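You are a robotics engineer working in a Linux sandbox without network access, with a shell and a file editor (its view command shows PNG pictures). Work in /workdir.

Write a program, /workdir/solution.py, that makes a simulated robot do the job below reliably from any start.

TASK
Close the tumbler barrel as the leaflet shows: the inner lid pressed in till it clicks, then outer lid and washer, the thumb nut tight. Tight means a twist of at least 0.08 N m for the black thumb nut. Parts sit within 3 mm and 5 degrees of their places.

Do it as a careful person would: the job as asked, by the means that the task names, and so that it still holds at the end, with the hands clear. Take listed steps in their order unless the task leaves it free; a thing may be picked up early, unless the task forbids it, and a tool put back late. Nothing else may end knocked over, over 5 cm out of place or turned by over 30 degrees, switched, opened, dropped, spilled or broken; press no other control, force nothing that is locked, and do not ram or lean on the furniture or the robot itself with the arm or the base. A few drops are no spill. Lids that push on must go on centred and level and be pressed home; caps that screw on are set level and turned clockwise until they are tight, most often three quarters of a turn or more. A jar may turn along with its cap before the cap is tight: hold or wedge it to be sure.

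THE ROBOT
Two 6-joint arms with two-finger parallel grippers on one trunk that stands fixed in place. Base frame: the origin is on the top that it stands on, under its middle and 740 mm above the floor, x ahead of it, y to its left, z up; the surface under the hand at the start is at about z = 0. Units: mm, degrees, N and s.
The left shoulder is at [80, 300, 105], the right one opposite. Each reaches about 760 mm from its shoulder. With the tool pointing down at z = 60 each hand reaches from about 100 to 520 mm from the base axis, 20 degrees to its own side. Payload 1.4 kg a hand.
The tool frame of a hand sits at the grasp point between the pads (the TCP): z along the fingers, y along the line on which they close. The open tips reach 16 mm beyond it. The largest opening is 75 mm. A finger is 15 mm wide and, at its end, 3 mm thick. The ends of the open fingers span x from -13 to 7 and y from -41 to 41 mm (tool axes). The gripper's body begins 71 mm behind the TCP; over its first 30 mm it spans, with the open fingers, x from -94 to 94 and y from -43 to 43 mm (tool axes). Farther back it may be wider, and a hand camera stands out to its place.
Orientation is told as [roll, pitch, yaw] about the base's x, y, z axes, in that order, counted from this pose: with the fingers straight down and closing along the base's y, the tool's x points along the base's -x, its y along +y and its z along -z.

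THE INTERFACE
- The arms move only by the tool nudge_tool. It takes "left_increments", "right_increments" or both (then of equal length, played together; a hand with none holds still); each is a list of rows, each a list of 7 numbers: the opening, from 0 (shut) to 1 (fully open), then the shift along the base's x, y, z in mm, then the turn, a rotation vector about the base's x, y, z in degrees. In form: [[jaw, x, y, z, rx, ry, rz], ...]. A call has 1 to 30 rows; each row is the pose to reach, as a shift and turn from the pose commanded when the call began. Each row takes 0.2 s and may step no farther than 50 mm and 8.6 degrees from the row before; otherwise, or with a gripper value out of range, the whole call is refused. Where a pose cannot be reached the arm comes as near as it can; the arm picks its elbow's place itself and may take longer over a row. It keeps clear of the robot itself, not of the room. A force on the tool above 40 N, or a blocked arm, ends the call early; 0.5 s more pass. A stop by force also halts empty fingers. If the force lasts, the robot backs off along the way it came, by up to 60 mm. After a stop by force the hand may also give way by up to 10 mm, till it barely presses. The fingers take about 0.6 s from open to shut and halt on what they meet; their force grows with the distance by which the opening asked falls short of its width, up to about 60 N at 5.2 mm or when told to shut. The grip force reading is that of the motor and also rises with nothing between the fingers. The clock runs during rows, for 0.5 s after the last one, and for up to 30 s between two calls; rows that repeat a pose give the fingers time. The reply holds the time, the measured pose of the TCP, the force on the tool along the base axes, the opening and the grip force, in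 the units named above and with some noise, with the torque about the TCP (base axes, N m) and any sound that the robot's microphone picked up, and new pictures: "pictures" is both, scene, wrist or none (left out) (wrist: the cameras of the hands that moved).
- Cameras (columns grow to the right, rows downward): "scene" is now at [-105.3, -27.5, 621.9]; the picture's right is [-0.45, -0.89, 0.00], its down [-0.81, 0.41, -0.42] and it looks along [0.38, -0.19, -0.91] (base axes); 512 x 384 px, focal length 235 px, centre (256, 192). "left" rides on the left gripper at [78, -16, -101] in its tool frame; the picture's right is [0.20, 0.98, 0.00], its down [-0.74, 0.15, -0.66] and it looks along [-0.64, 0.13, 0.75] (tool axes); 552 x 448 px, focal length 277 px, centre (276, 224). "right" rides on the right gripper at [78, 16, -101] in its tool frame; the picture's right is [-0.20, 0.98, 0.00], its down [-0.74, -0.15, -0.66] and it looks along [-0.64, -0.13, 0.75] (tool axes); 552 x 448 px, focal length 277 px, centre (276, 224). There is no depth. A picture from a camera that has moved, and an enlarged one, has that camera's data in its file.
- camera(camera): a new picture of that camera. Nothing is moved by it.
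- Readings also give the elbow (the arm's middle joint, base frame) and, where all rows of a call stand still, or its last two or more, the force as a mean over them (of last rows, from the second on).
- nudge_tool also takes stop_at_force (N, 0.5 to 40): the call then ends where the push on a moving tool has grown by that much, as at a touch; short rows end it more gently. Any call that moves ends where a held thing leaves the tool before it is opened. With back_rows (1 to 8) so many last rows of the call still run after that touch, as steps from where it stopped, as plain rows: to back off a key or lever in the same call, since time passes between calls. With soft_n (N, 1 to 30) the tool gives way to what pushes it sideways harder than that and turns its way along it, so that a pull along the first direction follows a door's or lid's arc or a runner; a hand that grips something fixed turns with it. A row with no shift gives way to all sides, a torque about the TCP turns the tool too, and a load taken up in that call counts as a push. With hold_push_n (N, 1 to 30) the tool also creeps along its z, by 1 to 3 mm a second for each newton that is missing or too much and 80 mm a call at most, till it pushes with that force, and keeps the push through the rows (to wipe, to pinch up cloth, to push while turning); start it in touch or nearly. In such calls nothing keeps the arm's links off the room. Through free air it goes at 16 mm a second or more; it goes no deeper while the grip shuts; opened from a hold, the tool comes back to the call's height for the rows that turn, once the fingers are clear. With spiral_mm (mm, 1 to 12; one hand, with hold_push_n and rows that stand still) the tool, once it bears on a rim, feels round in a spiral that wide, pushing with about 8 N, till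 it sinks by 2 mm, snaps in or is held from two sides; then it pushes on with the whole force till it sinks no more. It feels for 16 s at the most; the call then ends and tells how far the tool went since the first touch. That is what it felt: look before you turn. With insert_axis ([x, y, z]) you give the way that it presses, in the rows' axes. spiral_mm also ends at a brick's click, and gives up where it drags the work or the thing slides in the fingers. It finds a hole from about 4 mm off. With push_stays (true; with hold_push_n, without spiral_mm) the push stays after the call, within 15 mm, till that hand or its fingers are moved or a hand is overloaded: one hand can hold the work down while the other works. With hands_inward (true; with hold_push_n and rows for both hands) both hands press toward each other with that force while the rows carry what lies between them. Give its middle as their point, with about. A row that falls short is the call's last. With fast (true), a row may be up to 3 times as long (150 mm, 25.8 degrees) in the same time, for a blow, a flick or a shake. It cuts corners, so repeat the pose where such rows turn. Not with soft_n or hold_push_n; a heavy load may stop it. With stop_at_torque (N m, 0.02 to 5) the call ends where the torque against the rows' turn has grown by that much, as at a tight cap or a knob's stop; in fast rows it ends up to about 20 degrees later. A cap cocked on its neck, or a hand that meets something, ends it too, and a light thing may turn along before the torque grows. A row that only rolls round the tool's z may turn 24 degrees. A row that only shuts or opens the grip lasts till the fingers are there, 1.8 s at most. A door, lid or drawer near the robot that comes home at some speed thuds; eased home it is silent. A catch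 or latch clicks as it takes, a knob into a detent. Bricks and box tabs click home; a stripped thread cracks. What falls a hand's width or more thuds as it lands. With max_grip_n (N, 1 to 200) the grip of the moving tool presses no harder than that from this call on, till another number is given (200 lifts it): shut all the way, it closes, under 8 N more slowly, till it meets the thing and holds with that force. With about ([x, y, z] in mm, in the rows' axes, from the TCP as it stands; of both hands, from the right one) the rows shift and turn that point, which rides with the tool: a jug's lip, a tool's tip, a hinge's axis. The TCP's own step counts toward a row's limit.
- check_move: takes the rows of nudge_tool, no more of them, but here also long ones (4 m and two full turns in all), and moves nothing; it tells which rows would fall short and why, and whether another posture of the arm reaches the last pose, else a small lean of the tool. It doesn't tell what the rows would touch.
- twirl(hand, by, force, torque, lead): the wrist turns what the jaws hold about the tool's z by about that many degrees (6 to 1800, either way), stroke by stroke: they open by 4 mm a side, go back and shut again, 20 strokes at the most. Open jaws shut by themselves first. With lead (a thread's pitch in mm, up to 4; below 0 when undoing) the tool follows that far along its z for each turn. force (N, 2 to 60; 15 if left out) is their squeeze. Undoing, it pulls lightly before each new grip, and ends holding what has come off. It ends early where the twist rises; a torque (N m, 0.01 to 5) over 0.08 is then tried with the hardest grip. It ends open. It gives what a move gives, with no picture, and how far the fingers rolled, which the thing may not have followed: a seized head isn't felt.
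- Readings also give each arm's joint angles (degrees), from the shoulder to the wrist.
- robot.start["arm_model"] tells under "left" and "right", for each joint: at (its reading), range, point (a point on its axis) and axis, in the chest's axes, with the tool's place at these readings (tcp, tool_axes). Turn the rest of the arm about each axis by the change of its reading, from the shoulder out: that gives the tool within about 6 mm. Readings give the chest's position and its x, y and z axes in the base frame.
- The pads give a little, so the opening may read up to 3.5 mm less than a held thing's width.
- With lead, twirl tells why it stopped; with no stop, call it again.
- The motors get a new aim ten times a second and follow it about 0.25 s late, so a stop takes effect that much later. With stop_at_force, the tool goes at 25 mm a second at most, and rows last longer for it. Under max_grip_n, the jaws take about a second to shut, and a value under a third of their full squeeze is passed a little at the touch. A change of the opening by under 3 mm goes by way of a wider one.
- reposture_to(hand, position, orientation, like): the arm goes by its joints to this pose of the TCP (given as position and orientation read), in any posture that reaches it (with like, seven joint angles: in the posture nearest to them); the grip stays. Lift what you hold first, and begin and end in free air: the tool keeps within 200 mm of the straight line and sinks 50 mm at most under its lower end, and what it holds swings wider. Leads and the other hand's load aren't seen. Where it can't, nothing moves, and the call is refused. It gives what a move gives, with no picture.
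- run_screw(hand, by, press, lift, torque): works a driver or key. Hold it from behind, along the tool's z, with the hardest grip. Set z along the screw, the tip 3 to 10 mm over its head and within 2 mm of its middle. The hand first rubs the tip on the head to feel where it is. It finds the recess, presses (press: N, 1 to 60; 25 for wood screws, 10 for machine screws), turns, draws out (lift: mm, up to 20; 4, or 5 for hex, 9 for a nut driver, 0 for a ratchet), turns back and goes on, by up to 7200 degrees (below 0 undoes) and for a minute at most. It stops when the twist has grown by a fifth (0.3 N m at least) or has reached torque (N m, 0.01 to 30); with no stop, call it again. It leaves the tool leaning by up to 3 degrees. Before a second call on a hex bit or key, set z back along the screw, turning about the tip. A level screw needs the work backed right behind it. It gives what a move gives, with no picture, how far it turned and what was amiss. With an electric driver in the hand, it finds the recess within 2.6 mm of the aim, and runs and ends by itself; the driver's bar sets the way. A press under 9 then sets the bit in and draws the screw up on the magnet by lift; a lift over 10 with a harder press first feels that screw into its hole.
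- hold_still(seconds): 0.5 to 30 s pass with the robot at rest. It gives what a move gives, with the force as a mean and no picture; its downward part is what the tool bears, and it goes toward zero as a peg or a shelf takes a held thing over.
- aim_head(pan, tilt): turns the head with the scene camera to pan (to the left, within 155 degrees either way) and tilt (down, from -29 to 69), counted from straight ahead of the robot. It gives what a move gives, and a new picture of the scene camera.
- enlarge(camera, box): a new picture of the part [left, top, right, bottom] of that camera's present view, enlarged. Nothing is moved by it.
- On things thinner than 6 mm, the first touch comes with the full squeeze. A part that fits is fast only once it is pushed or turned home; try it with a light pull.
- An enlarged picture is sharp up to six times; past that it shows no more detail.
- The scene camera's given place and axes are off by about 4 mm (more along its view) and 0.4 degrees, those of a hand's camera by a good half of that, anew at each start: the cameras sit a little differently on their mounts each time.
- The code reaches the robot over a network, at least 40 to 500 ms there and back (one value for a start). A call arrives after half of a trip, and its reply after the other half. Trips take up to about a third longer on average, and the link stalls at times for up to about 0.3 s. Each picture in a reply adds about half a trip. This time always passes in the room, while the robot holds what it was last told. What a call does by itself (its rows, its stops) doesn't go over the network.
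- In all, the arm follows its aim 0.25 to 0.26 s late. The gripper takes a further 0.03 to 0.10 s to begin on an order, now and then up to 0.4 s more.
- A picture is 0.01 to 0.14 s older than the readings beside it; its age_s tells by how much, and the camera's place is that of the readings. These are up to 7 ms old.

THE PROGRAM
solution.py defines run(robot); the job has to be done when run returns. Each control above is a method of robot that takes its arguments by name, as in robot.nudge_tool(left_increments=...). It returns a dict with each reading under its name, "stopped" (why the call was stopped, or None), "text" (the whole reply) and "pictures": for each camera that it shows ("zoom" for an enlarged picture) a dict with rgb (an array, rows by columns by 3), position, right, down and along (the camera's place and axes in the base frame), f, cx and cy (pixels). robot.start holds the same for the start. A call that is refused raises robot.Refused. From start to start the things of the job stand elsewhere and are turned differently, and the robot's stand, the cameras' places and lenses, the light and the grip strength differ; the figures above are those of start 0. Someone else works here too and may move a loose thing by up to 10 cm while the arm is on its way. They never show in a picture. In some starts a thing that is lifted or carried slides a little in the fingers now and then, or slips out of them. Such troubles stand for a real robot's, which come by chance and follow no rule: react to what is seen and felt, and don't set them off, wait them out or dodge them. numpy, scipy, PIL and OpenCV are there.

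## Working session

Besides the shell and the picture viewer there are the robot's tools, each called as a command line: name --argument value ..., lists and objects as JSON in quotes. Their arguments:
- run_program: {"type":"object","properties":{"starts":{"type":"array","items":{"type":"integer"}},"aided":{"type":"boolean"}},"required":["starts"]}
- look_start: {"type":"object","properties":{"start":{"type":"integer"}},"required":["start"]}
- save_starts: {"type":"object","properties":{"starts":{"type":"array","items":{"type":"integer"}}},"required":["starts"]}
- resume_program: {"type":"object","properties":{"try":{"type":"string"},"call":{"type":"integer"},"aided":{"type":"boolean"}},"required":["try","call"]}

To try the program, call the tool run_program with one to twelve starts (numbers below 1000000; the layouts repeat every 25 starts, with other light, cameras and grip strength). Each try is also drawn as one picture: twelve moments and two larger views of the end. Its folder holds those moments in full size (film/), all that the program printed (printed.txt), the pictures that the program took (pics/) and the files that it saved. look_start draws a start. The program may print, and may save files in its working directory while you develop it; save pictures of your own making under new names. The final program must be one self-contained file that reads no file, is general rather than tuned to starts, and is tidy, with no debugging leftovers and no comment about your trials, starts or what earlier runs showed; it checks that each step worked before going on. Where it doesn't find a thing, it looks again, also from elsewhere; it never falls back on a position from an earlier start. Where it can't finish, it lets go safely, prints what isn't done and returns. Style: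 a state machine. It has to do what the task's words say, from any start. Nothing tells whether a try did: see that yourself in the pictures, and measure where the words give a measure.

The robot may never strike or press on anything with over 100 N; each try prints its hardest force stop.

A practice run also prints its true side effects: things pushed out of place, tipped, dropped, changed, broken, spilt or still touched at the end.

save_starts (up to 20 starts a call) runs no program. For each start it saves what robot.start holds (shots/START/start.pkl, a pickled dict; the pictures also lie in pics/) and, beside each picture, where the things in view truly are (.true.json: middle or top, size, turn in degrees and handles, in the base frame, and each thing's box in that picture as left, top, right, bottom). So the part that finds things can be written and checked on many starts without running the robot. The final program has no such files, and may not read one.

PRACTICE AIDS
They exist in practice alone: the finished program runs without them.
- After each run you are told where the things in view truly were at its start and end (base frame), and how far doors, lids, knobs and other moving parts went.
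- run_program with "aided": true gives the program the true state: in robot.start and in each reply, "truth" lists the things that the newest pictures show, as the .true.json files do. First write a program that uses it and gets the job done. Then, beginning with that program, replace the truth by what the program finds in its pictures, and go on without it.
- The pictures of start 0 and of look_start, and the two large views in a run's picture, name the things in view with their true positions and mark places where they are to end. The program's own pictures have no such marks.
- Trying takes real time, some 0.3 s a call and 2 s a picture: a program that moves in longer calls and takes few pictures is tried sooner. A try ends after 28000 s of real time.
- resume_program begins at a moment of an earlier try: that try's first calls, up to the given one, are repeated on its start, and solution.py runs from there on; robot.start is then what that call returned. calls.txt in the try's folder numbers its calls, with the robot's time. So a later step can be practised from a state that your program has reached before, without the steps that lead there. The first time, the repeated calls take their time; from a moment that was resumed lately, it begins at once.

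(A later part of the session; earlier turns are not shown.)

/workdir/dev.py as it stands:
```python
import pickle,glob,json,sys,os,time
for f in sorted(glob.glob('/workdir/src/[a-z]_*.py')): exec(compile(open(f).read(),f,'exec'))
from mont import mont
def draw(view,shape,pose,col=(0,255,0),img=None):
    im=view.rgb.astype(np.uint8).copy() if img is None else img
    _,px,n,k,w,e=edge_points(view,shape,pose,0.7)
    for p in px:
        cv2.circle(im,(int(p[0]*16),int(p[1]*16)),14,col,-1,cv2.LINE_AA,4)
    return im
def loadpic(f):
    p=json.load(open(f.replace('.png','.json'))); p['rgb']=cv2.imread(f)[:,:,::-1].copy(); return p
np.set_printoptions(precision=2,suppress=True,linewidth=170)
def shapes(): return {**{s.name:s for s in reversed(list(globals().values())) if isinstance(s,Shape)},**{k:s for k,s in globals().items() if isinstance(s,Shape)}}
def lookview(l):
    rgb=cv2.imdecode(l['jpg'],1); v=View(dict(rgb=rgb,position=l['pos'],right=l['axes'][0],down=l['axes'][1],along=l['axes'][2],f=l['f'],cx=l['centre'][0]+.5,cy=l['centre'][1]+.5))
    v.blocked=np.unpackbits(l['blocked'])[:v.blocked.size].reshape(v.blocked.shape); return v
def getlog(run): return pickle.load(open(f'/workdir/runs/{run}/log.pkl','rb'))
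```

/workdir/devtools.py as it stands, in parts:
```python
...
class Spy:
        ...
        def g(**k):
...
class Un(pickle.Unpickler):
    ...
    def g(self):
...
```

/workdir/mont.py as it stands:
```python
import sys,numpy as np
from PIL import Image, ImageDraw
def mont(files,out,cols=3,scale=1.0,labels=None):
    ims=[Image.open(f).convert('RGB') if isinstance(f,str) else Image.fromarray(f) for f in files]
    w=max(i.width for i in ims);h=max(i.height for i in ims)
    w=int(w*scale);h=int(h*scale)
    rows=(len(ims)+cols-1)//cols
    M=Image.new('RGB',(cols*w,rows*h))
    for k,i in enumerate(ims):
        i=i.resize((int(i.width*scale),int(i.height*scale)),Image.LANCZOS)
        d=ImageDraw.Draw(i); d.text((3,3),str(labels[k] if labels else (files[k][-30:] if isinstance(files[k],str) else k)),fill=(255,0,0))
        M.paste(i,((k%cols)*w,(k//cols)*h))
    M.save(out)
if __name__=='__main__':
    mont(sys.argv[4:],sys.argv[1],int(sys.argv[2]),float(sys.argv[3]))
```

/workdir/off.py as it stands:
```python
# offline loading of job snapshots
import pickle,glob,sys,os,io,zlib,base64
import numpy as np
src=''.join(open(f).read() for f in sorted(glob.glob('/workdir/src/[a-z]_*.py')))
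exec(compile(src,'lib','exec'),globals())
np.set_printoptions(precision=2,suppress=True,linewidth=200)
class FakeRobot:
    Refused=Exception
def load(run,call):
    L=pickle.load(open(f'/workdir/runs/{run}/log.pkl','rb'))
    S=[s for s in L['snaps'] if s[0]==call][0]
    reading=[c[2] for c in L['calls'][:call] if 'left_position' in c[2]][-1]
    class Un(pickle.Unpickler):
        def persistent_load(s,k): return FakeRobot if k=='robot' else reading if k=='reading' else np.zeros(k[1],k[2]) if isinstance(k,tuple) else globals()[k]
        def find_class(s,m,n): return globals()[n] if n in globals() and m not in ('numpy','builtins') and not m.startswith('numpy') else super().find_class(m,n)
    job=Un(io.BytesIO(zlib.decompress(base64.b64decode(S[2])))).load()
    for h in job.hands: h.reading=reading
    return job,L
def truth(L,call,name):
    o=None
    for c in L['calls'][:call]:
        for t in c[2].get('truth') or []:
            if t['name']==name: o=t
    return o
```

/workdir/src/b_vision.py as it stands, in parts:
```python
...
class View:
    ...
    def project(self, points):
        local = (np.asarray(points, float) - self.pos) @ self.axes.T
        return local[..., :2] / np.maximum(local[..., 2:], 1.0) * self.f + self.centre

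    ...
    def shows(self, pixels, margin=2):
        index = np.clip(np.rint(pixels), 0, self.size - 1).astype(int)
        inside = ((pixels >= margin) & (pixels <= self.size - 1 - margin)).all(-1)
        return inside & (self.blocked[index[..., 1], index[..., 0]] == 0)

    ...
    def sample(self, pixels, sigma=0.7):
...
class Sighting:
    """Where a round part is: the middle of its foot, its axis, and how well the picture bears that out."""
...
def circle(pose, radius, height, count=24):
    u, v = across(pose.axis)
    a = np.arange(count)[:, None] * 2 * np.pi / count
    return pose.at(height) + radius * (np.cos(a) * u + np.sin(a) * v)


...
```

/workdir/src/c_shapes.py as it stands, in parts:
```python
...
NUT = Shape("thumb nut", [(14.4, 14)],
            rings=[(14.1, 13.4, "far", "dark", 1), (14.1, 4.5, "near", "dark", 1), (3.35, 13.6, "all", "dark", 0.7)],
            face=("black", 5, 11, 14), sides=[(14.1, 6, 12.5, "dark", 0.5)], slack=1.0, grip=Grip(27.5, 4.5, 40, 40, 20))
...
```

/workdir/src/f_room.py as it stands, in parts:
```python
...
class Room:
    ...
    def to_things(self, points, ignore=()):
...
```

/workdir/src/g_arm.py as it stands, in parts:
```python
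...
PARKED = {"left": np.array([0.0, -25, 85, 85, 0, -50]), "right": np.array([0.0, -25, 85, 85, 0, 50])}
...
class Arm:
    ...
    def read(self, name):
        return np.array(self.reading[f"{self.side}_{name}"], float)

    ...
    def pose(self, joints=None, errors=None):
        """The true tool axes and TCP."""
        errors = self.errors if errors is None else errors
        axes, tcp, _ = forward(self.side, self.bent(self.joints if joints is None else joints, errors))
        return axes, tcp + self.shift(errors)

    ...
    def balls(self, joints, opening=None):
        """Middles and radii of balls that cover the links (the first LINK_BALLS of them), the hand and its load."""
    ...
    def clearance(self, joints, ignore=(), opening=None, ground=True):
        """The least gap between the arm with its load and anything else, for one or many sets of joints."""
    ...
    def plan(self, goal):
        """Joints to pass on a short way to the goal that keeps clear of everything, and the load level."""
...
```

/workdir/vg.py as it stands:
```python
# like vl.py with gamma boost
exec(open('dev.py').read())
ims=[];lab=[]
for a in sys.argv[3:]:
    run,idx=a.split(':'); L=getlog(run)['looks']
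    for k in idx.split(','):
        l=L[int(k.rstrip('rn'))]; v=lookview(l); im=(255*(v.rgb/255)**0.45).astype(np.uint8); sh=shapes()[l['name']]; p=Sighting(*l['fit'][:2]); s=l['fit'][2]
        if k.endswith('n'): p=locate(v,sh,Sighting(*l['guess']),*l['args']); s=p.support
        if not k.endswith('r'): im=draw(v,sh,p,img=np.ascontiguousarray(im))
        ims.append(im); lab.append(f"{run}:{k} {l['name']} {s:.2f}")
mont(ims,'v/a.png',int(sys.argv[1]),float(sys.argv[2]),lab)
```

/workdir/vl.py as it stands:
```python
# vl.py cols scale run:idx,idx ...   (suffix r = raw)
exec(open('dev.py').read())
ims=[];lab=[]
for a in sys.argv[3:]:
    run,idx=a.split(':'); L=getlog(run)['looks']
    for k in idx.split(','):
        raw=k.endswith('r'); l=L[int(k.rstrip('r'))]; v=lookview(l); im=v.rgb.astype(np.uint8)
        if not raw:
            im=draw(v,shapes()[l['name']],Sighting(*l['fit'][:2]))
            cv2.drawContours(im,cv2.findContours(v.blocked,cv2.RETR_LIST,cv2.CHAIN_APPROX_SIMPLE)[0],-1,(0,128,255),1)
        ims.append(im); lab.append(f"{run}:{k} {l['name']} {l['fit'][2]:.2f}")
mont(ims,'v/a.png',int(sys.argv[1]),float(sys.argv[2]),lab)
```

```bash
cd /workdir && python3 - <<'EOF'
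import pickle
L=pickle.load(open('runs/024_start63/log.pkl','rb'))
print([t for t in L['calls'][330][2]['truth'] if t['name']=='inner lid'])
def dump(a,b):
  for i in range(a,b):
    n,k,r=L['calls'][i]
    rows=k.get('right_increments')
    tr=[(t['centre'],t['tilt'],t['foot_top_z']) for nm in('inner lid','black thumb nut','tumbler barrel') for t in r.get('truth') or [] if t['name']==nm]
    print(i+1,n[:5],rows and [round(x,1) for x in rows[-1][1:4]],r.get('right_position'),r.get('right_ft_force'),r.get('right_grip_width'),r.get('heard') or '',*tr)
dump(116,129); print(); dump(177,183);print()
dump(322,340)
EOF
grep -n -B3 -A25 "HEARD pop" runs/013_start11/log.txt | cut -c1-200
```

```text
[{'name': 'inner lid', 'centre': [9.0, -151.0, 90.0], 'size': [73.0, 73.0, 44.0], 'yaw': -165.0, 'tilt': 0, 'foot_top_z': [68.0, 112.0]}]
117 nudge [0.1, 0.5, -2.5] [4.6, -145.1, 95.4] [-0.2, 0.1, -0.2] 16.7  ([9.0, -151.0, 94.0], 1, [72.0, 116.0]) ([63.0, 54.0, 7.0], 0, [0.0, 14.0]) ([9.0, -151.0, 40.0], 0, [0.0, 80.0])
118 nudge [1.7, -3.4, -7.6] [4.7, -145.1, 95.5] [-1.2, 0.1, 0.9] 16.7  ([9.0, -151.0, 94.0], 1, [72.0, 116.0]) ([63.0, 54.0, 7.0], 0, [0.0, 14.0]) ([9.0, -151.0, 40.0], 0, [0.0, 80.0])
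119 enlar None None None None  ([9.0, -151.0, 94.0], 1, [72.0, 116.0]) ([63.0, 54.0, 7.0], 0, [0.0, 14.0]) ([9.0, -151.0, 40.0], 0, [0.0, 80.0])
120 nudge [0.3, -0.9, -1.6] [4.7, -145.2, 95.4] [1.0, -0.5, 1.2] 16.7  ([9.0, -151.0, 94.0], 1, [71.0, 116.0]) ([63.0, 54.0, 7.0], 0, [0.0, 14.0]) ([9.0, -151.0, 40.0], 0, [0.0, 80.0])
121 nudge [0.5, -1.5, -2.6] [4.7, -145.2, 95.4] [0.9, -0.9, 0.4] 16.7  ([9.0, -151.0, 94.0], 1, [71.0, 116.0]) ([63.0, 54.0, 7.0], 0, [0.0, 14.0]) ([9.0, -151.0, 40.0], 0, [0.0, 80.0])
122 nudge [0.5, -1.5, -2.4] [4.7, -145.2, 95.4] [0.0, 0.1, 0.0] 16.7  ([9.0, -151.0, 94.0], 1, [71.0, 116.0]) ([63.0, 54.0, 7.0], 0, [0.0, 14.0]) ([9.0, -151.0, 40.0], 0, [0.0, 80.0])
123 nudge [0.5, -1.5, -2.4] [5.4, -145.6, 93.2] [-0.8, 1.3, 0.5] 16.7  ([9.0, -151.0, 92.0], 1, [69.0, 114.0]) ([63.0, 54.0, 7.0], 0, [0.0, 14.0]) ([9.0, -151.0, 40.0], 0, [0.0, 80.0])
124 nudge [0.6, -1.8, -4.5] [4.9, -145.8, 92.8] [0.3, 0.6, 4.4] 16.7  ([9.0, -151.0, 91.0], 1, [69.0, 114.0]) ([63.0, 54.0, 7.0], 0, [0.0, 14.0]) ([9.0, -151.0, 40.0], 0, [0.0, 80.0])
125 nudge [0.6, -1.7, -2.8] [5.2, -145.7, 92.5] [-0.7, 0.2, 6.5] 16.7  ([9.0, -151.0, 91.0], 1, [69.0, 114.0]) ([63.0, 54.0, 7.0], 0, [0.0, 14.0]) ([9.0, -151.0, 40.0], 0, [0.0, 80.0])
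126 nudge [0.6, -1.7, -2.6] [5.2, -145.7, 92.5] [0.4, 0.8, 6.2] 16.7  ([9.0, -151.0, 91.0], 1, [69.0, 114.0]) ([63.0, 54.0, 7.0], 0, [0.0, 14.0]) ([9.0, -151.0, 40.0], 0, [0.0, 80.0])
127 nudge [0.6, -1.7, -2.3] [5.2, -145.7, 92.5] [-1.2, 0.4, 7.2] 16.7  ([9.0, -151.0, 91.0], 1, [69.0, 114.0]) ([63.0, 54.0, 7.0], 0, [0.0, 14.0]) ([9.0, -151.0, 40.0], 0, [0.0, 80.0])
128 nudge [0.6, -1.7, -2.3] [5.4, -145.8, 92.3] [-1.2, 0.1, 6.5] 16.7  ([9.0, -152.0, 91.0], 1, [69.0, 114.0]) ([63.0, 54.0, 7.0], 0, [0.0, 14.0]) ([9.0, -151.0, 40.0], 0, [0.0, 80.0])
129 nudge [-5.8, 16.7, 27.9] [1.7, -136.3, 110.6] [-0.4, -1.4, -1.4] 16.7  ([6.0, -143.0, 109.0], 3, [84.0, 133.0]) ([63.0, 54.0, 7.0], 0, [0.0, 14.0]) ([9.0, -151.0, 40.0], 0, [0.0, 80.0])

178 nudge [1.5, -4.7, -7.7] [3.5, -145.9, 92.4] [0.1, 0.4, 6.2] 16.7  ([9.0, -151.0, 91.0], 1, [69.0, 114.0]) ([63.0, 54.0, 7.0], 0, [0.0, 14.0]) ([9.0, -151.0, 40.0], 0, [0.0, 80.0])
179 nudge [0.1, -0.1, -3.3] [3.8, -145.8, 92.0] [-0.9, 1.2, 9.6] 16.7  ([9.0, -151.0, 91.0], 1, [68.0, 114.0]) ([63.0, 54.0, 7.0], 0, [0.0, 14.0]) ([9.0, -151.0, 40.0], 0, [0.0, 80.0])
180 enlar None None None None  ([9.0, -151.0, 91.0], 1, [68.0, 114.0]) ([63.0, 54.0, 7.0], 0, [0.0, 14.0]) ([9.0, -151.0, 40.0], 0, [0.0, 80.0])
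181 nudge [0.4, -1.1, -2.1] [4.0, -145.8, 91.9] [-0.9, 0.7, 10.8] 16.7  ([9.0, -151.0, 91.0], 0, [69.0, 113.0]) ([63.0, 54.0, 7.0], 0, [0.0, 14.0]) ([9.0, -151.0, 40.0], 0, [0.0, 80.0])
182 nudge [0.5, -1.6, -2.6] [3.5, -145.4, 91.1] [0.3, -0.5, 12.1] 16.7 snap ([9.0, -151.0, 90.0], 0, [68.0, 112.0]) ([63.0, 54.0, 7.0], 0, [0.0, 14.0]) ([9.0, -151.0, 40.0], 0, [0.0, 80.0])
183 nudge [-2.1, 7.6, 11.0] [3.9, -145.0, 91.5] [-1.1, -0.3, 1.8] 16.7  ([9.0, -151.0, 90.0], 0, [68.0, 112.0]) ([63.0, 54.0, 7.0], 0, [0.0, 14.0]) ([9.0, -151.0, 40.0], 0, [0.0, 80.0])

323 enlar None None None None  ([9.0, -151.0, 91.0], 0, [69.0, 113.0]) ([9.0, -151.0, 110.0], 0, [103.0, 117.0]) ([9.0, -151.0, 40.0], 0, [0.0, 80.0])
324 nudge [0.1, -0.2, -0.6] [2.2, -145.5, 123.8] [-0.8, 0.3, 0.0] 41.1  ([9.0, -151.0, 91.0], 0, [69.0, 113.0]) ([9.0, -151.0, 110.0], 0, [103.0, 117.0]) ([9.0, -151.0, 40.0], 0, [0.0, 80.0])
325 nudge [0.1, -0.8, -0.7] [1.3, -146.0, 124.0] [1.9, 0.6, -0.4] 41.1  ([9.0, -151.0, 91.0], 0, [69.0, 113.0]) ([9.0, -151.0, 110.0], 0, [103.0, 117.0]) ([9.0, -151.0, 40.0], 0, [0.0, 80.0])
326 nudge [0.8, -0.4, -0.9] [2.5, -146.5, 122.9] [-0.6, 1.0, 1.1] 41.1  ([9.0, -151.0, 91.0], 0, [69.0, 113.0]) ([9.0, -151.0, 110.0], 0, [103.0, 117.0]) ([9.0, -151.0, 40.0], 0, [0.0, 80.0])
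327 nudge [0.0, 0.0, 0.0] [2.4, -146.2, 123.3] [1.1, 2.3, 1.0] 26.4  ([9.0, -152.0, 91.0], 0, [69.0, 114.0]) ([9.0, -152.0, 110.0], 0, [102.0, 117.0]) ([9.0, -151.0, 40.0], 0, [0.0, 80.0])
328 nudge [0.0, 0.0, 0.0] [2.3, -146.2, 123.0] [-0.4, 3.1, 1.9] 26.0  ([9.0, -151.0, 91.0], 0, [69.0, 113.0]) ([9.0, -152.0, 110.0], 0, [102.0, 117.0]) ([9.0, -151.0, 40.0], 0, [0.0, 80.0])
329 nudge [1.8, -6.3, -10.6] [2.4, -146.9, 122.1] [1.1, -2.5, 6.7] 26.0  ([9.0, -152.0, 91.0], 0, [69.0, 113.0]) ([9.0, -152.0, 109.0], 0, [102.0, 116.0]) ([9.0, -151.0, 40.0], 0, [0.0, 80.0])
330 nudge [0.6, -1.9, -3.7] [2.0, -146.7, 121.8] [-0.9, 1.2, 11.4] 26.0  ([9.0, -152.0, 91.0], 0, [68.0, 113.0]) ([9.0, -152.0, 109.0], 0, [102.0, 116.0]) ([9.0, -151.0, 40.0], 0, [0.0, 80.0])
331 nudge [0.7, -1.9, -3.1] [2.5, -146.6, 120.8] [-0.7, 0.5, 15.5] 26.0  ([9.0, -151.0, 90.0], 0, [68.0, 112.0]) ([9.0, -152.0, 108.0], 0, [101.0, 115.0]) ([9.0, -151.0, 40.0], 0, [0.0, 80.0])
332 nudge [0.7, -2.0, -3.8] [2.4, -146.7, 120.4] [-1.3, 0.1, 18.9] 26.0  ([9.0, -152.0, 90.0], 0, [68.0, 112.0]) ([10.0, -152.0, 108.0], 0, [101.0, 115.0]) ([9.0, -151.0, 40.0], 0, [0.0, 80.0])
333 nudge [0.7, -2.0, -3.1] [2.5, -146.6, 119.3] [-2.8, 0.4, 19.1] 26.0  ([10.0, -151.0, 90.0], 0, [68.0, 112.0]) ([10.0, -152.0, 108.0], 0, [101.0, 115.0]) ([9.0, -151.0, 40.0], 0, [0.0, 80.0])
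334 nudge [0.8, -2.1, -3.8] [2.5, -148.0, 117.5] [-2.1, 3.3, 23.8] 26.0  ([10.0, -151.0, 90.0], 0, [68.0, 112.0]) ([10.0, -152.0, 108.0], 0, [101.0, 115.0]) ([9.0, -151.0, 40.0], 0, [0.0, 80.0])
335 nudge [0.9, -2.2, -4.4] [3.2, -148.1, 117.3] [-1.6, 0.8, 26.3] 26.0  ([10.0, -151.0, 90.0], 0, [68.0, 112.0]) ([10.0, -152.0, 108.0], 0, [101.0, 115.0]) ([9.0, -151.0, 40.0], 0, [0.0, 80.0])
336 nudge [0.8, -2.1, -2.8] [3.3, -148.2, 117.2] [-2.5, 1.2, 28.4] 26.0  ([10.0, -151.0, 90.0], 0, [68.0, 112.0]) ([10.0, -152.0, 108.0], 0, [101.0, 115.0]) ([9.0, -151.0, 40.0], 0, [0.0, 80.0])
337 nudge [0.8, -2.1, -2.7] [4.1, -148.0, 112.6] [-3.0, 0.2, 26.7] 26.2  ([10.0, -151.0, 90.0], 0, [68.0, 112.0]) ([10.0, -151.0, 108.0], 0, [101.0, 115.0]) ([9.0, -151.0, 40.0], 0, [0.0, 80.0])
338 nudge [-6.3, 21.1, 27.7] [3.5, -145.7, 116.4] [-1.3, 0.3, 5.1] 26.2  ([10.0, -151.0, 90.0], 0, [68.0, 112.0]) ([10.0, -151.0, 108.0], 0, [101.0, 115.0]) ([9.0, -151.0, 40.0], 0, [0.0, 80.0])
339 nudge [0.0, 0.0, 0.0] [3.7, -146.2, 116.0] [-0.9, -0.5, 2.8] 46.2  ([10.0, -151.0, 90.0], 0, [68.0, 112.0]) ([10.0, -151.0, 108.0], 0, [101.0, 115.0]) ([9.0, -151.0, 40.0], 0, [0.0, 80.0])
340 nudge [-0.0, 0.1, 45.0] [5.1, -147.2, 157.5] [0.7, -0.6, -2.2] 46.2  ([10.0, -151.0, 90.0], 0, [68.0, 112.0]) ([10.0, -151.0, 108.0], 0, [101.0, 115.0]) ([9.0, -151.0, 40.0], 0, [0.0, 80.0])
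166-[313] ([126.0, -110.0, 108.0], 7.0, 2, [101.0, 115.0]) ([125.0, -109.0, 41.0], -44.0) -178.0 24.0
167-[316] wheel -8>142 at 141 tcp [ 136.02 -102.25  122.42] roll 62 F [0.6 1.6 0.8] M [0.03 0.   0.03] w 39.8
168-[317]  look 74 NUT foot [ 1.69  1.69 19.54] off [ 0.5  -0.26  0.32] tilt 0.5 sup 0.82 seen 1.00 at [ 135.5  -105.53  103.01]
169:[324] HEARD pop
170-[324] wheel 142>-8 at -8 tcp [ 132.34 -105.11  121.79] roll -66 F [-0.2  1.7  7.6] M [-0.21 -0.05  0.02] w 26.5
171-[324] ([126.0, -109.0, 108.0], -145.0, 2, [100.0, 115.0]) ([126.0, -108.0, 40.0], -45.0) -179.0 23.0
172-[327] wheel -8>142 at 141 tcp [ 135.82 -102.55  121.91] roll 61 F [1.7 0.7 1.3] M [ 0.02  0.05 -0.01] w 39.4
173-[328]  look 75 NUT foot [ 2.56  1.29 17.9 ] off [ 0.98  0.64 -1.2 ] tilt 0.5 sup 0.80 seen 1.00 at [ 136.29 -106.07  104.14]
174-[335] wheel 142>-8 at -7 tcp [ 132.34 -105.01  121.68] roll -65 F [0.  1.2 6.4] M [-0.07  0.03  0.06] w 25.8
175-[335] ([126.0, -109.0, 107.0], 66.0, 2, [100.0, 115.0]) ([126.0, -108.0, 40.0], -45.0) 178.0 23.0
176-[338] wheel -8>142 at 142 tcp [ 137.23 -103.02  123.72] roll 63 F [-0.5 -0.4 -1.5] M [0.07 0.03 0.03] w 40.0
177-[339]  look 76 NUT foot [ 2.03  1.42 19.94] off [0.85 0.38 0.15] tilt 0.4 sup 0.83 seen 1.00 at [ 137.11 -106.32  103.9 ]
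178-[346] wheel 142>-8 at -7 tcp [ 132.34 -105.51  121.98] roll -65 F [0.1 1.7 7. ] M [-0.23 -0.03  0.03] w 26.0
179-[346] ([127.0, -109.0, 107.0], -82.0, 3, [99.0, 115.0]) ([126.0, -108.0, 40.0], -45.0) 176.0 22.0
180-[349] wheel -7>143 at 142 tcp [ 136.42 -103.05  122.2 ] roll 62 F [0.1 1.1 0.2] M [ 0.    0.05 -0.06] w 40.0
181-[350]  look 77 NUT foot [ 2.1   1.05 18.95] off [-0.12  0.46  0.2 ] tilt 0.3 sup 0.82 seen 1.00 at [ 136.75 -106.14  103.36]
182-[358] wheel 143>-7 at -7 tcp [ 132.75 -105.89  122.38] roll -65 F [-0.2  0.9  6.6] M [-0.17 -0.02  0.04] w 26.5
183-[358] ([127.0, -110.0, 107.0], 129.0, 3, [99.0, 115.0]) ([126.0, -108.0, 40.0], -45.0) 177.0 22.0
184-[361] wheel -7>143 at 142 tcp [ 137.83 -103.2   123.41] roll 63 F [ 1.5  0.1 -1.5] M [0.06 0.08 0.03] w 39.4
185-[362]  look 78 NUT foot [ 0.57  1.91 20.69] off [-0.21  1.14  0.11] tilt 0.2 sup 0.83 seen 1.00 at [ 136.23 -106.19  102.89]
186-[368] wheel 143>-7 at -7 tcp [ 132.25 -106.    121.19] roll -64 F [-0.4  0.7  7.4] M [-0.27 -0.07  0.05] w 26.9
187-[368] ([127.0, -110.0, 106.0], -20.0, 3, [99.0, 114.0]) ([126.0, -108.0, 40.0], -45.0) 175.0 22.0
188-[371] wheel -7>143 at 143 tcp [ 137.13 -102.95  121.8 ] roll 63 F [-0.3 -2.8 -2.4] M [ 0.11  0.1  -0.03] w 39.8
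189-[372]  look 79 NUT foot [ 1.35  1.83 19.46] off [0.44 0.84 0.12] tilt 0.1 sup 0.81 seen 1.00 at [ 136.36 -106.24  102.5 ]
190-[378] wheel 143>-7 at -7 tcp [ 132.55 -106.01  120.89] roll -64 F [-1.8 -1.9  4.3] M [-0.05 -0.04  0.09] w 26.9
191-[378] ([126.0, -110.0, 106.0], -169.0, 3, [98.0, 114.0]) ([126.0, -108.0, 40.0], -45.0) 175.0 22.0
192-[381] wheel -7>143 at 142 tcp [ 137.73 -102.74  121.21] roll 63 F [0.9 1.6 0.3] M [0.06 0.   0.01] w 40.0
193-[382]  look 80 NUT foot [ 1.12  2.13 19.38] off [0.19 0.51 0.46] tilt 0.1 sup 0.81 seen 1.00 at [ 136.52 -106.09  102.01]
194-[388] wheel 143>-7 at -7 tcp [ 132.63 -106.23  120.68] roll -64 F [-0.4  1.4  6. ] M [-0.23  0.03  0.01] w 26.9
```

```bash
cd /workdir && python3 - <<'EOF'
import pickle,re,glob,collections
L=pickle.load(open('runs/024_start63/log.pkl','rb'))
def extra(t): return ' | '.join(l for l in t.split('\n') if not re.match(r'(t:|left_|right_|chest|head pan|\w+ joints allow|heard)',l))
for i in [29,116,117,119,120,121,122,123,124,127,128,276,277,278]:
    print(i+1,extra(L['calls'][i][2].get('text',''))[:400])
print()
for f in sorted(glob.glob('runs/024_*/log.pkl')+glob.glob('runs/018_*/log.pkl')):
    L=pickle.load(open(f,'rb')); c=collections.Counter()
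    for n,k,r in L['calls']:
        if n=='nudge_tool':
            e=extra(r.get('text',''))
            if e and 'stopped' not in e: c[re.sub(r'[-\d.,]+','#',e)[:110]]+=1
    print(f[5:16],sum(c.values()),list(c.most_common(2)))
EOF
```

```text
30 right hand out of reach, approached as far as the arm can: row 18 (row 18: the arm would meet the robot's body; short by 5.0 mm and 3.0 degrees)
117 
118 right hand out of reach, approached as far as the arm can: row 2 (row 2: the arm would meet the robot's body; short by 5.0 mm and 1.0 degrees)
120 
121 
122 
123 
124 
125 
128 
129 
277 right hand out of reach, approached as far as the arm can: row 1 (row 1: the arm would meet the robot's body; short by 7.0 mm and 0.0 degrees)
278 right hand out of reach, approached as far as the arm can: row 1 (row 1: the arm would meet the robot's body; short by 6.0 mm and 0.0 degrees)
279 right hand out of reach, approached as far as the arm can: row 1 (row 1: the arm would meet the robot's body; short by 5.0 mm and 0.0 degrees)

018_start43 0 []
018_start46 0 []
018_start49 0 []
018_start63 6 [("right hand out of reach# approached as far as the arm can: row # (row #: the arm would meet the robot's body; ", 6)]
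018_start66 0 []
018_start67 0 []
018_start69 0 []
018_start70 28 [("left hand out of reach# approached as far as the arm can: row # (row #: the arm would meet the robot's body; s", 28)]
018_start72 0 []
018_start73 0 []
018_start76 0 []
018_start79 0 []
024_start63 110 [('stops so far: # the hardest at # N', 102), ("right hand out of reach# approached as far as the arm can: row # (row #: the arm would meet the robot's body; ", 8)]
024_start70 0 []
024_start72 1 [("right hand out of reach# approached as far as the arm can: row # (row #: the arm would meet the robot's body; ", 1)]
024_start73 0 []
024_start94 0 []
024_start95 0 []
024_start96 0 []
024_start97 0 []
```

```bash
cd /workdir && cat > t25.py <<'EOF'
# true tilt of the held part at the start of each insertion, and measured changes
import pickle,glob,re,sys
for f in sorted(glob.glob('runs/024_*/log.pkl')+glob.glob('runs/018_*/log.pkl')+glob.glob('runs/017_*/log.pkl')):
    L=pickle.load(open(f,'rb')); txt=open(f.replace('.pkl','.txt')).read(); out=[]
    for m in re.finditer(r'\[(\d+)\] == insert (\w+).*?\[(\d+)\] lowered',txt,re.S):
        name={'INNER':'inner lid','OUTER':'outer lid','WASHER':'brass washer','NUT':'black thumb nut'}[m[2]]
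        ts=[t for c in L['calls'][int(m[1]):int(m[3])] for t in c[2].get('truth') or [] if t['name']==name]
        ent={'INNER':80,'OUTER':97,'WASHER':112,'NUT':112}[m[2]]
        pre=[t for t in ts if t['foot_top_z'][0]>=ent]
        out.append(f"{m[2][:3]} {pre[-1]['tilt'] if pre else '?'}")
    nut=re.findall(r'look \d+ NUT foot .*? tilt ([\d.]+) sup ([\d.]+) seen (0\.[\d]+)',txt)
    print(f[5:16],' '.join(out),'|',[n[0] for n in nut][:5], re.findall(r'choose NUT.*\n.*tilt (-?\d+)',txt))
EOF
python3 t25.py
```

```text
017_start54  | [] []
018_start43 INN 0 OUT 1 WAS 0 NUT 0 | ['1.7', '1.0', '0.8', '0.8'] ['0']
018_start46 INN 0 OUT 0 WAS 0 NUT 1 | ['0.5', '0.1', '0.3', '3.0', '0.1'] ['8']
018_start49 INN 1 OUT 1 WAS 2 NUT 1 | ['1.3', '0.5', '0.1', '4.1'] ['0']
018_start63 INN 1 OUT 1 WAS 1 NUT 1 | ['0.4', '0.8', '0.3', '1.3'] ['0']
018_start66 INN 0 OUT 0 WAS 0 NUT 0 | ['0.5', '0.4', '0.3', '0.3'] ['0']
018_start67 INN 0 OUT 1 WAS 0 NUT 1 | ['0.2', '0.1', '0.1', '0.5', '0.2'] ['14']
018_start69 INN 1 OUT 1 WAS 0 NUT 1 | ['1.4', '0.5', '0.2', '3.0'] ['0', '0']
018_start70 INN 1 OUT 1 WAS 1 | ['1.7', '0.2', '1.0', '0.1', '0.6'] ['0', '0', '0', '0', '0', '0', '0', '0', '0', '0']
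018_start72 INN 0 | ['24.3', '31.8'] []
018_start73 INN 1 OUT 1 WAS 0 NUT 1 | ['2.5', '0.5', '0.5', '2.0', '0.1'] ['0']
018_start76 INN 1 OUT 1 WAS 0 NUT 0 | ['0.9', '0.1', '0.2', '0.3'] ['0', '0']
018_start79 INN 0 OUT 1 WAS 1 NUT 1 | ['0.4', '0.3', '0.3', '0.9', '0.0'] ['0']
024_start63 INN 0 INN 0 OUT 0 WAS 0 NUT 4 | ['5.3', '8.3', '0.9', '2.6'] ['0', '-12', '0', '0', '0', '0', '0', '0', '0', '0']
024_start70 INN 1 OUT 1 WAS 2 NUT 1 | ['0.6', '0.7', '0.1', '0.9', '0.2'] ['0']
024_start72 INN 0 | [] []
024_start73 INN 1 OUT 1 WAS 0 NUT 3 | ['5.5', '1.4', '1.2', '3.1'] ['0']
024_start94 INN 0 OUT 0 WAS 1 NUT 1 | ['1.0', '0.1', '0.4', '1.8', '0.0'] ['0', '0']
024_start95 INN 1 OUT 1 WAS 1 NUT 1 | ['0.6', '1.0', '0.6', '0.3', '0.3'] ['11', '0']
024_start96 INN 1 OUT 0 WAS 0 NUT 0 | ['0.7', '0.3', '0.4', '2.1', '0.3'] ['8']
024_start97 INN 0 OUT 0 WAS 0 NUT 1 | ['3.3', '0.5', '0.7', '1.1'] ['0']
```

```bash
cd /workdir && cat sl.py; python3 - <<'EOF'
import pickle,glob,numpy as np
for f in sorted(glob.glob('runs/024_*/log.pkl')+glob.glob('runs/018_*/log.pkl')):
    L=pickle.load(open(f,'rb')); out=[]
    for i,l in enumerate(L['looks']):
        if l['held'] and l['name']=='NUT':
            a=l['fit'][1]; g=l['guess'][1]
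            if not out: out.append('g(%.0f,%.0f)'%(np.degrees(g[0]),np.degrees(g[1])))
            out.append('%d:(%.1f,%.1f) %.2f'%(i,np.degrees(a[0]),np.degrees(a[1]),l['fit'][2]))
    print(f[5:16],' '.join(out[:5]))
EOF
python3 vg.py 3 0.8 024_start63:54,55,57 024_start73:$(python3 - <<'EOF'
import pickle
L=pickle.load(open('/workdir/runs/024_start73/log.pkl','rb'))
print(','.join([str(i) for i,l in enumerate(L['looks']) if l['held'] and l['name']=='NUT'][:3]))
EOF
)
```

```text
import pickle,glob,sys,numpy as np
for f in sorted(glob.glob('runs/*/log.pkl')):
    if f<'runs/'+sys.argv[1]: continue
    L=pickle.load(open(f,'rb')); out=[]; last=None
    for l in L['looks']:
        if l.get('held'):
            d=np.array(l['fit'][0])-l['guess'][0]; c=L['calls']
            r=[x[2] for x in c[:l['call']] if 'left_position' in x[2]][-1]; s=l['hand'][0]
            if l['name']!=last: out.append(f"|{l['name'][:3]} g{r[s+'_gripper_force']:.0f}"); last=l['name']
            out.append(f"{d[2]:.0f}" if l['fit'][2]>.5 else '?')
    print(f.split('/')[1][:3],f.split('/')[1][9:],' '.join(out).replace('-0','0'))
018_start43 g(0,-0) 39:(1.5,1.0) 0.87 40:(0.8,1.7) 0.88 42:(0.5,0.9) 0.88 45:(0.0,0.3) 0.73
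018_start46 g(-8,-0) 48:(-8.2,0.4) 0.87 49:(-8.2,0.6) 0.88 51:(-8.0,0.6) 0.86 54:(-10.9,0.2) 0.73
018_start49 g(0,-0) 36:(-0.3,1.1) 0.89 37:(0.1,1.5) 0.89 39:(0.1,1.4) 0.90 42:(1.3,-2.5) 0.70
018_start63 g(0,-0) 45:(0.8,-0.3) 0.84 46:(0.9,0.5) 0.89 48:(1.2,0.6) 0.88 51:(0.9,1.9) 0.73
018_start66 g(-0,0) 44:(0.3,0.3) 0.88 45:(0.1,-0.0) 0.84 47:(0.4,0.1) 0.84 50:(0.1,0.2) 0.70
018_start67 g(-14,-0) 36:(-13.9,-0.3) 0.89 37:(-13.8,-0.3) 0.89 39:(-13.8,-0.4) 0.91 42:(-14.1,-0.0) 0.78
018_start69 g(0,0) 44:(1.4,-0.1) 0.86 45:(1.5,-0.6) 0.87 47:(1.3,-0.5) 0.89 50:(0.7,-3.5) 0.70
018_start70 g(0,0) 44:(1.3,1.3) 0.86 45:(1.3,1.5) 0.85 52:(-0.6,0.1) 0.88 53:(-0.8,0.1) 0.87
018_start72 
018_start73 g(-0,0) 39:(-2.0,1.8) 0.88 40:(-1.6,1.5) 0.89 42:(-1.6,1.0) 0.87 45:(-1.7,-1.0) 0.75
018_start76 g(-0,0) 40:(0.6,-0.4) 0.87 41:(0.7,-0.4) 0.88 43:(0.6,-0.5) 0.86 46:(0.4,-0.5) 0.71
018_start79 g(-0,0) 52:(0.1,-0.1) 0.86 53:(-0.1,0.1) 0.88 55:(-0.2,-0.2) 0.85 58:(-1.0,0.1) 0.69
024_start63 g(12,-0) 54:(8.5,4.0) 0.78 55:(12.8,-3.1) 0.75 57:(12.7,-4.0) 0.77 60:(15.1,-3.4) 0.78
024_start70 g(-0,-0) 36:(-0.4,-0.6) 0.87 37:(-0.4,-1.3) 0.89 39:(-0.5,-1.4) 0.88 42:(-0.3,-0.5) 0.89
024_start72 
024_start73 g(-0,-0) 39:(5.1,-0.0) 0.81 40:(6.1,1.1) 0.81 42:(6.2,2.3) 0.81 45:(9.1,1.3) 0.74
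024_start94 g(0,-0) 42:(1.0,0.3) 0.86 43:(1.0,0.2) 0.86 45:(0.6,0.3) 0.87 48:(0.1,2.0) 0.67
024_start95 g(0,0) 45:(0.0,0.6) 0.87 46:(1.0,0.3) 0.87 48:(0.4,0.3) 0.86 51:(0.1,0.2) 0.86
024_start96 g(-8,0) 40:(-7.5,0.3) 0.91 41:(-7.4,0.6) 0.84 43:(-7.4,0.1) 0.84 46:(-9.5,0.2) 0.73
024_start97 g(0,1) 38:(-1.5,-2.4) 0.88 39:(-2.0,-2.6) 0.89 41:(-1.4,-3.0) 0.88 44:(-2.0,-2.0) 0.70
```

View /workdir/v/a.png

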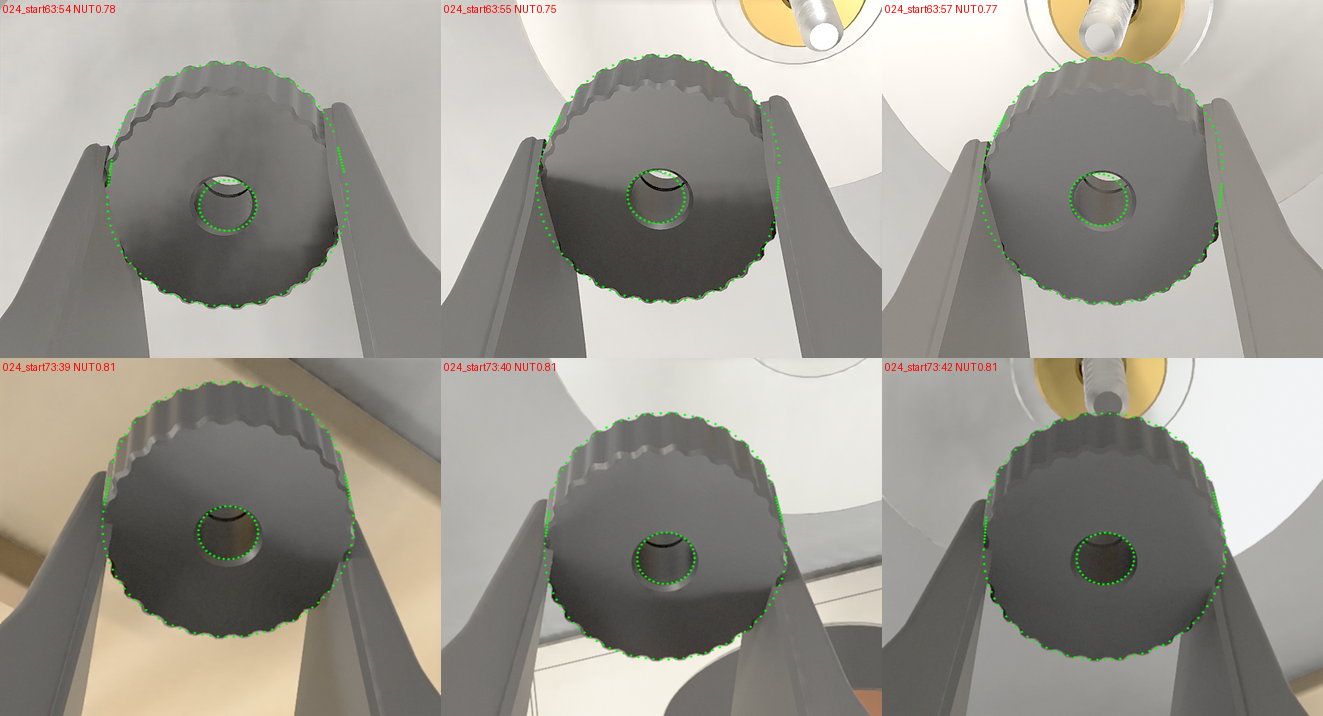

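```bash
cd /workdir && cat > t26.py <<'EOF'
exec(open('dev.py').read())
def tint(view,shape,pose):
    colour, inner, outer, height = shape.face
    pixels = view.project(np.concatenate([circle(pose, r, height) for r in np.linspace(inner, outer, 3)]))
    pixels = pixels[view.shows(pixels)]
    face = np.median(view.sample(pixels), 0)
    return (face.max() - face.min()) / (face.mean() + 25), face
S=shapes()
for run in sorted(glob.glob('runs/024_*')+glob.glob('runs/018_*')):
    L=getlog(run[5:])['looks']; out={}
    for i,l in enumerate(L):
        if l['name'] in('OUTER','INNER','NUT') and (l['fit'][2]>.6 or l['held'] and l['fit'][2]==0):
            t,f=tint(lookview(l),S[l['name']],Sighting(*l['fit'][:2]))
            out.setdefault(l['name'],[]).append((round(float(t),2),i))
    print(run[5:],{k:sorted(v)[-2:] for k,v in out.items()})
EOF
python3 t26.py
```

```text
018_start43 {'INNER': [(0.11, 8), (0.11, 15)], 'OUTER': [(0.13, 17), (0.14, 18)], 'NUT': [(0.08, 38), (0.08, 40)]}
018_start46 {'INNER': [(0.03, 8), (0.03, 10)], 'OUTER': [(0.04, 28), (0.05, 21)], 'NUT': [(0.03, 54), (0.05, 51)]}
018_start49 {'OUTER': [(0.14, 13), (0.14, 14)], 'INNER': [(0.14, 8), (0.14, 10)], 'NUT': [(0.09, 44), (0.1, 36)]}
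018_start63 {'OUTER': [(0.11, 26), (0.12, 0)], 'INNER': [(0.09, 18), (0.1, 3)], 'NUT': [(0.08, 44), (0.09, 45)]}
018_start66 {'INNER': [(0.07, 13), (0.09, 2)], 'OUTER': [(0.13, 18), (0.14, 20)], 'NUT': [(0.05, 60), (0.06, 47)]}
018_start67 {'INNER': [(0.07, 0), (0.07, 5)], 'OUTER': [(0.07, 20), (0.08, 15)], 'NUT': [(0.05, 37), (0.05, 42)]}
018_start69 {'INNER': [(0.1, 8), (0.11, 9)], 'OUTER': [(0.09, 27), (0.1, 18)], 'NUT': [(0.06, 50), (0.06, 66)]}
018_start70 {'INNER': [(0.17, 10), (0.17, 14)], 'OUTER': [(0.16, 24), (0.17, 2)], 'NUT': [(0.11, 61), (0.11, 63)]}
018_start72 {'NUT': [(nan, 1), (0.05, 2)], 'INNER': [(0.18, 8), (0.2, 9)], 'OUTER': [(0.2, 143), (0.21, 443)]}
018_start73 {'INNER': [(0.07, 8), (0.08, 4)], 'OUTER': [(0.09, 17), (0.09, 19)], 'NUT': [(0.06, 38), (0.06, 64)]}
018_start76 {'INNER': [(0.18, 3), (0.18, 8)], 'OUTER': [(0.13, 18), (0.18, 2)], 'NUT': [(0.14, 40), (0.15, 37)]}
018_start79 {'OUTER': [(0.06, 34), (0.07, 32)], 'INNER': [(0.07, 12), (0.07, 15)], 'NUT': [(0.05, 68), (0.05, 71)]}
024_start63 {'OUTER': [(0.11, 0), (0.11, 31)], 'INNER': [(0.1, 9), (0.1, 19)], 'NUT': [(0.08, 94), (0.09, 51)]}
024_start70 {'INNER': [(0.16, 6), (0.17, 12)], 'OUTER': [(0.16, 22), (0.17, 2)], 'NUT': [(0.11, 57), (0.12, 45)]}
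024_start72 {'NUT': [(0.05, 0)], 'INNER': [(0.2, 6), (0.2, 7)], 'OUTER': [(0.27, 23), (0.28, 22)]}
024_start73 {'INNER': [(0.07, 5), (0.09, 4)], 'OUTER': [(0.09, 2), (0.1, 17)], 'NUT': [(0.05, 37), (0.06, 38)]}
024_start94 {'INNER': [(0.07, 8), (0.08, 10)], 'OUTER': [(0.08, 15), (0.13, 16)], 'NUT': [(0.06, 63), (0.07, 65)]}
024_start95 {'INNER': [(0.15, 5), (0.16, 0)], 'OUTER': [(0.13, 17), (0.14, 2)], 'NUT': [(0.1, 70), (0.12, 44)]}
024_start96 {'INNER': [(0.06, 1), (0.06, 8)], 'OUTER': [(0.09, 19), (0.09, 20)], 'NUT': [(0.06, 40), (0.06, 41)]}
024_start97 {'INNER': [(0.04, 14), (0.06, 1)], 'OUTER': [(0.07, 16), (0.07, 18)], 'NUT': [(0.03, 36), (0.03, 39)]}
numpy/_core/fromnumeric.py:3860: RuntimeWarning: Mean of empty slice.
  return _methods._mean(a, axis=axis, dtype=dtype,
numpy/_core/_methods.py:136: RuntimeWarning: invalid value encountered in divide
  ret = um.true_divide(
```

```bash
cd /workdir && cat > t27.py <<'EOF'
exec(open('off.py').read())
import time
job,L=load('024_start72',364)
h=job.hands[1]
h.reading=[c[2] for c in L['calls'][:365] if 'left_position' in c[2]][-1]
h.opening=4.0
print(h.joints,h.pose()[1],h.margin,h.clearance(h.joints),h.clearance(PARKED['right']))
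print({s.name:p.foot for s,p in job.room.parts.items()}, job.room.misses)
way=np.linspace(h.joints,PARKED['right'],20); print(h.clearance(way))
pts,r=h.balls(h.joints); print((job.room.to_things(pts)-r).round(0))
for k in range(3):
    try: print(h.plan(PARKED['right']))
    except Exception as e: print(e)
EOF
python3 t27.py; grep -n "look 16[0-9] OUTER\|look 17[0-9] OUTER" runs/024_start72/log.txt | cut -c1-200 | tail -4; cat src/d_kin.py
```

```text
[130.03  53.29  60.84  84.14 -42.13  50.45] [-73.65  90.31  65.48] 18.0 16.848032725488906 100.6515705870226
{'thumb nut': array([ 551.63, -264.29,    7.99]), 'washer': array([ 426.98, -201.35,   17.  ]), 'barrel': array([ 178.33, -203.04,    0.49])} [(<__main__.Shape object at 0x7fc4dc9c6ad0>, array([ 607.82, -115.2 ,   26.62])), (<__main__.Shape object at 0x7fc4dc9c6ad0>, array([ 605.42, -115.03,    8.83])), (<__main__.Shape object at 0x7fc4dc9c6ad0>, array([ 605.08, -114.39,    8.26])), (<__main__.Shape object at 0x7fc4dc9c6ad0>, array([-10.62, 116.97,  34.51]))]
[ 16.85  -6.15 -46.92 -58.85 -16.07  -0.19   1.85  27.8   57.69  91.31 114.46 116.11 117.55 118.   117.42 115.82 113.2  109.59 105.1  100.65]
[-60.  -7.  57.  88.  42.  42.  26.  44.  87. 138.  60.  57.  56.  57.  86. 108.  70. 107.  68.  71.  78.  85. 110. 129. 101. 133. 105. 116. 135. 144.  82.  52.  17.]
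the right arm has no free way
the right arm has no free way
the right arm has no free way
221:[351]  look 164 OUTER foot [-239.54   22.5   111.96] off [-0.3   6.57 -4.32] tilt 8.7 sup 0.24 seen 0.42 at [ 264.8  -587.29    7.84]
222:[352]  look 165 OUTER foot [-153.6   -20.82  120.04] off [10.85 -3.45 -1.57] tilt 1.5 sup 0.20 seen 0.19 at [ 170.38 -567.      6.3 ]
226:[358]  look 169 OUTER foot [-112.4   -81.6    90.41] off [ 45.52  17.34 -52.04] tilt 0.5 sup 0.79 seen 0.68 at [44.2  25.21 76.18]
233:[364]  look 173 OUTER foot [11.98 15.99 83.29] off [-10.11  24.83  10.52] tilt 39.7 sup 0.08 seen 0.99 at [-5.68 95.48 15.98]

# ---------------------------------------------------------------- arm geometry

ARM_AXIS = {"left": np.array([60.0, 300.0, 0.0]), "right": np.array([60.0, -300.0, 0.0])}
SHOULDER = np.array([20.0, 0.0, 105.0])
UPPER_ARM, FOREARM, FOREARM_BEND, WRIST_LINK = 264.0, 252.25, 103.76, 74.0
WRIST_TO_TCP = np.array([44.0, 0.0, 166.3])
# Joints: bearing of the arm's plane, shoulder, elbow, wrist pitch, sideways lean, roll.
JOINT_LOW = np.array([-140.0, -60.0, 26.0, -85.0, -85.0, -116.0])
JOINT_HIGH = np.array([140.0, 112.0, 170.0, 87.0, 85.0, 116.0])


def spin(axis, degrees):
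    """Rotation matrices about base axis 0, 1 or 2."""
    a = np.radians(np.asarray(degrees, float))
    i, j = (axis + 1) % 3, (axis + 2) % 3
    m = np.zeros(a.shape + (3, 3))
    m[..., axis, axis] = 1
    m[..., i, i] = m[..., j, j] = np.cos(a)
    m[..., j, i], m[..., i, j] = np.sin(a), -np.sin(a)
    return m


def forward(side, joints):
    """Tool axes, TCP, and the shoulder, elbow and wrist points, for one or many sets of joints."""
    q = np.moveaxis(np.asarray(joints, float), -1, 0)
    plane = spin(2, q[0])
    shoulder = ARM_AXIS[side] + plane @ SHOULDER
    elbow = shoulder + (plane @ spin(1, q[1]))[..., 2] * UPPER_ARM
    wrist = elbow + (plane @ spin(1, q[1] + q[2] - FOREARM_BEND))[..., 0] * FOREARM
    link = plane @ spin(1, q[1] + q[2] + q[3] - 180)
    axes = link @ spin(0, q[4]) @ spin(2, q[5]) @ DOWN
    return axes, wrist - link[..., 2] * WRIST_LINK + axes @ WRIST_TO_TCP, (shoulder, elbow, wrist)


def inverse(side, axes, tcp):
    """Joints for one or many tool poses; NaN where the arm is too short."""
    centre = tcp - axes @ WRIST_TO_TCP - ARM_AXIS[side]
    bearing = np.degrees(np.arctan2(centre[..., 1], centre[..., 0]))
    m = spin(2, -bearing) @ axes @ DOWN
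    pitch = np.arctan2(m[..., 0, 2], m[..., 2, 2])
    lean = -np.degrees(np.arcsin(np.clip(m[..., 1, 2], -1, 1)))
    roll = np.degrees(np.arctan2(m[..., 1, 0], m[..., 1, 1]))
    out = np.hypot(centre[..., 0], centre[..., 1]) + WRIST_LINK * np.sin(pitch) - SHOULDER[0]
    up = centre[..., 2] + WRIST_LINK * np.cos(pitch) - SHOULDER[2]
    span = np.hypot(out, up)
    with np.errstate(invalid="ignore", divide="ignore"):
        shoulder = np.arctan2(out, up) - np.arccos((UPPER_ARM ** 2 + span ** 2 - FOREARM ** 2) / (2 * UPPER_ARM * span))
    rise = np.degrees(np.arctan2(up - UPPER_ARM * np.cos(shoulder), out - UPPER_ARM * np.sin(shoulder)))
    shoulder, arm = np.degrees(shoulder), FOREARM_BEND - rise
    return np.stack([bearing, shoulder, arm - shoulder, np.degrees(pitch) + 180 - arm, lean, roll], -1)


def joint_room(joints):
    """Degrees to the nearest joint limit; negative beyond it or out of reach."""
    return np.nan_to_num(np.minimum(joints - JOINT_LOW, JOINT_HIGH - joints).min(-1), nan=-99.0)


def hand_balls(side, opening):
    """Balls (x, y, z, radius) in the tool frame that cover the hand and its camera."""
    y, eye = opening / 2, 16 if side == "right" else -16
    finger = [(0, y + 2, 11, 5), (-2, y + 6, -6, 10), (-6, y + 12, -28, 16), (-10, y + 17, -52, 22),
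              (-45, y + 17, -62, 22), (-70, y + 17, -66, 20), (-20, 25, -85, 25), (-68, 25, -85, 26)]
    body = [(-44, 0, -120, 36), (-44, 0, -165, 45), (-44, 0, -205, 45), (-80, 0, -110, 20),
            (15, eye / 2, -125, 12), (45, eye, -115, 12), (82, eye, -104, 21)]
    return np.array(finger + [(x, -y, z, r) for x, y, z, r in finger] + body, float)
```

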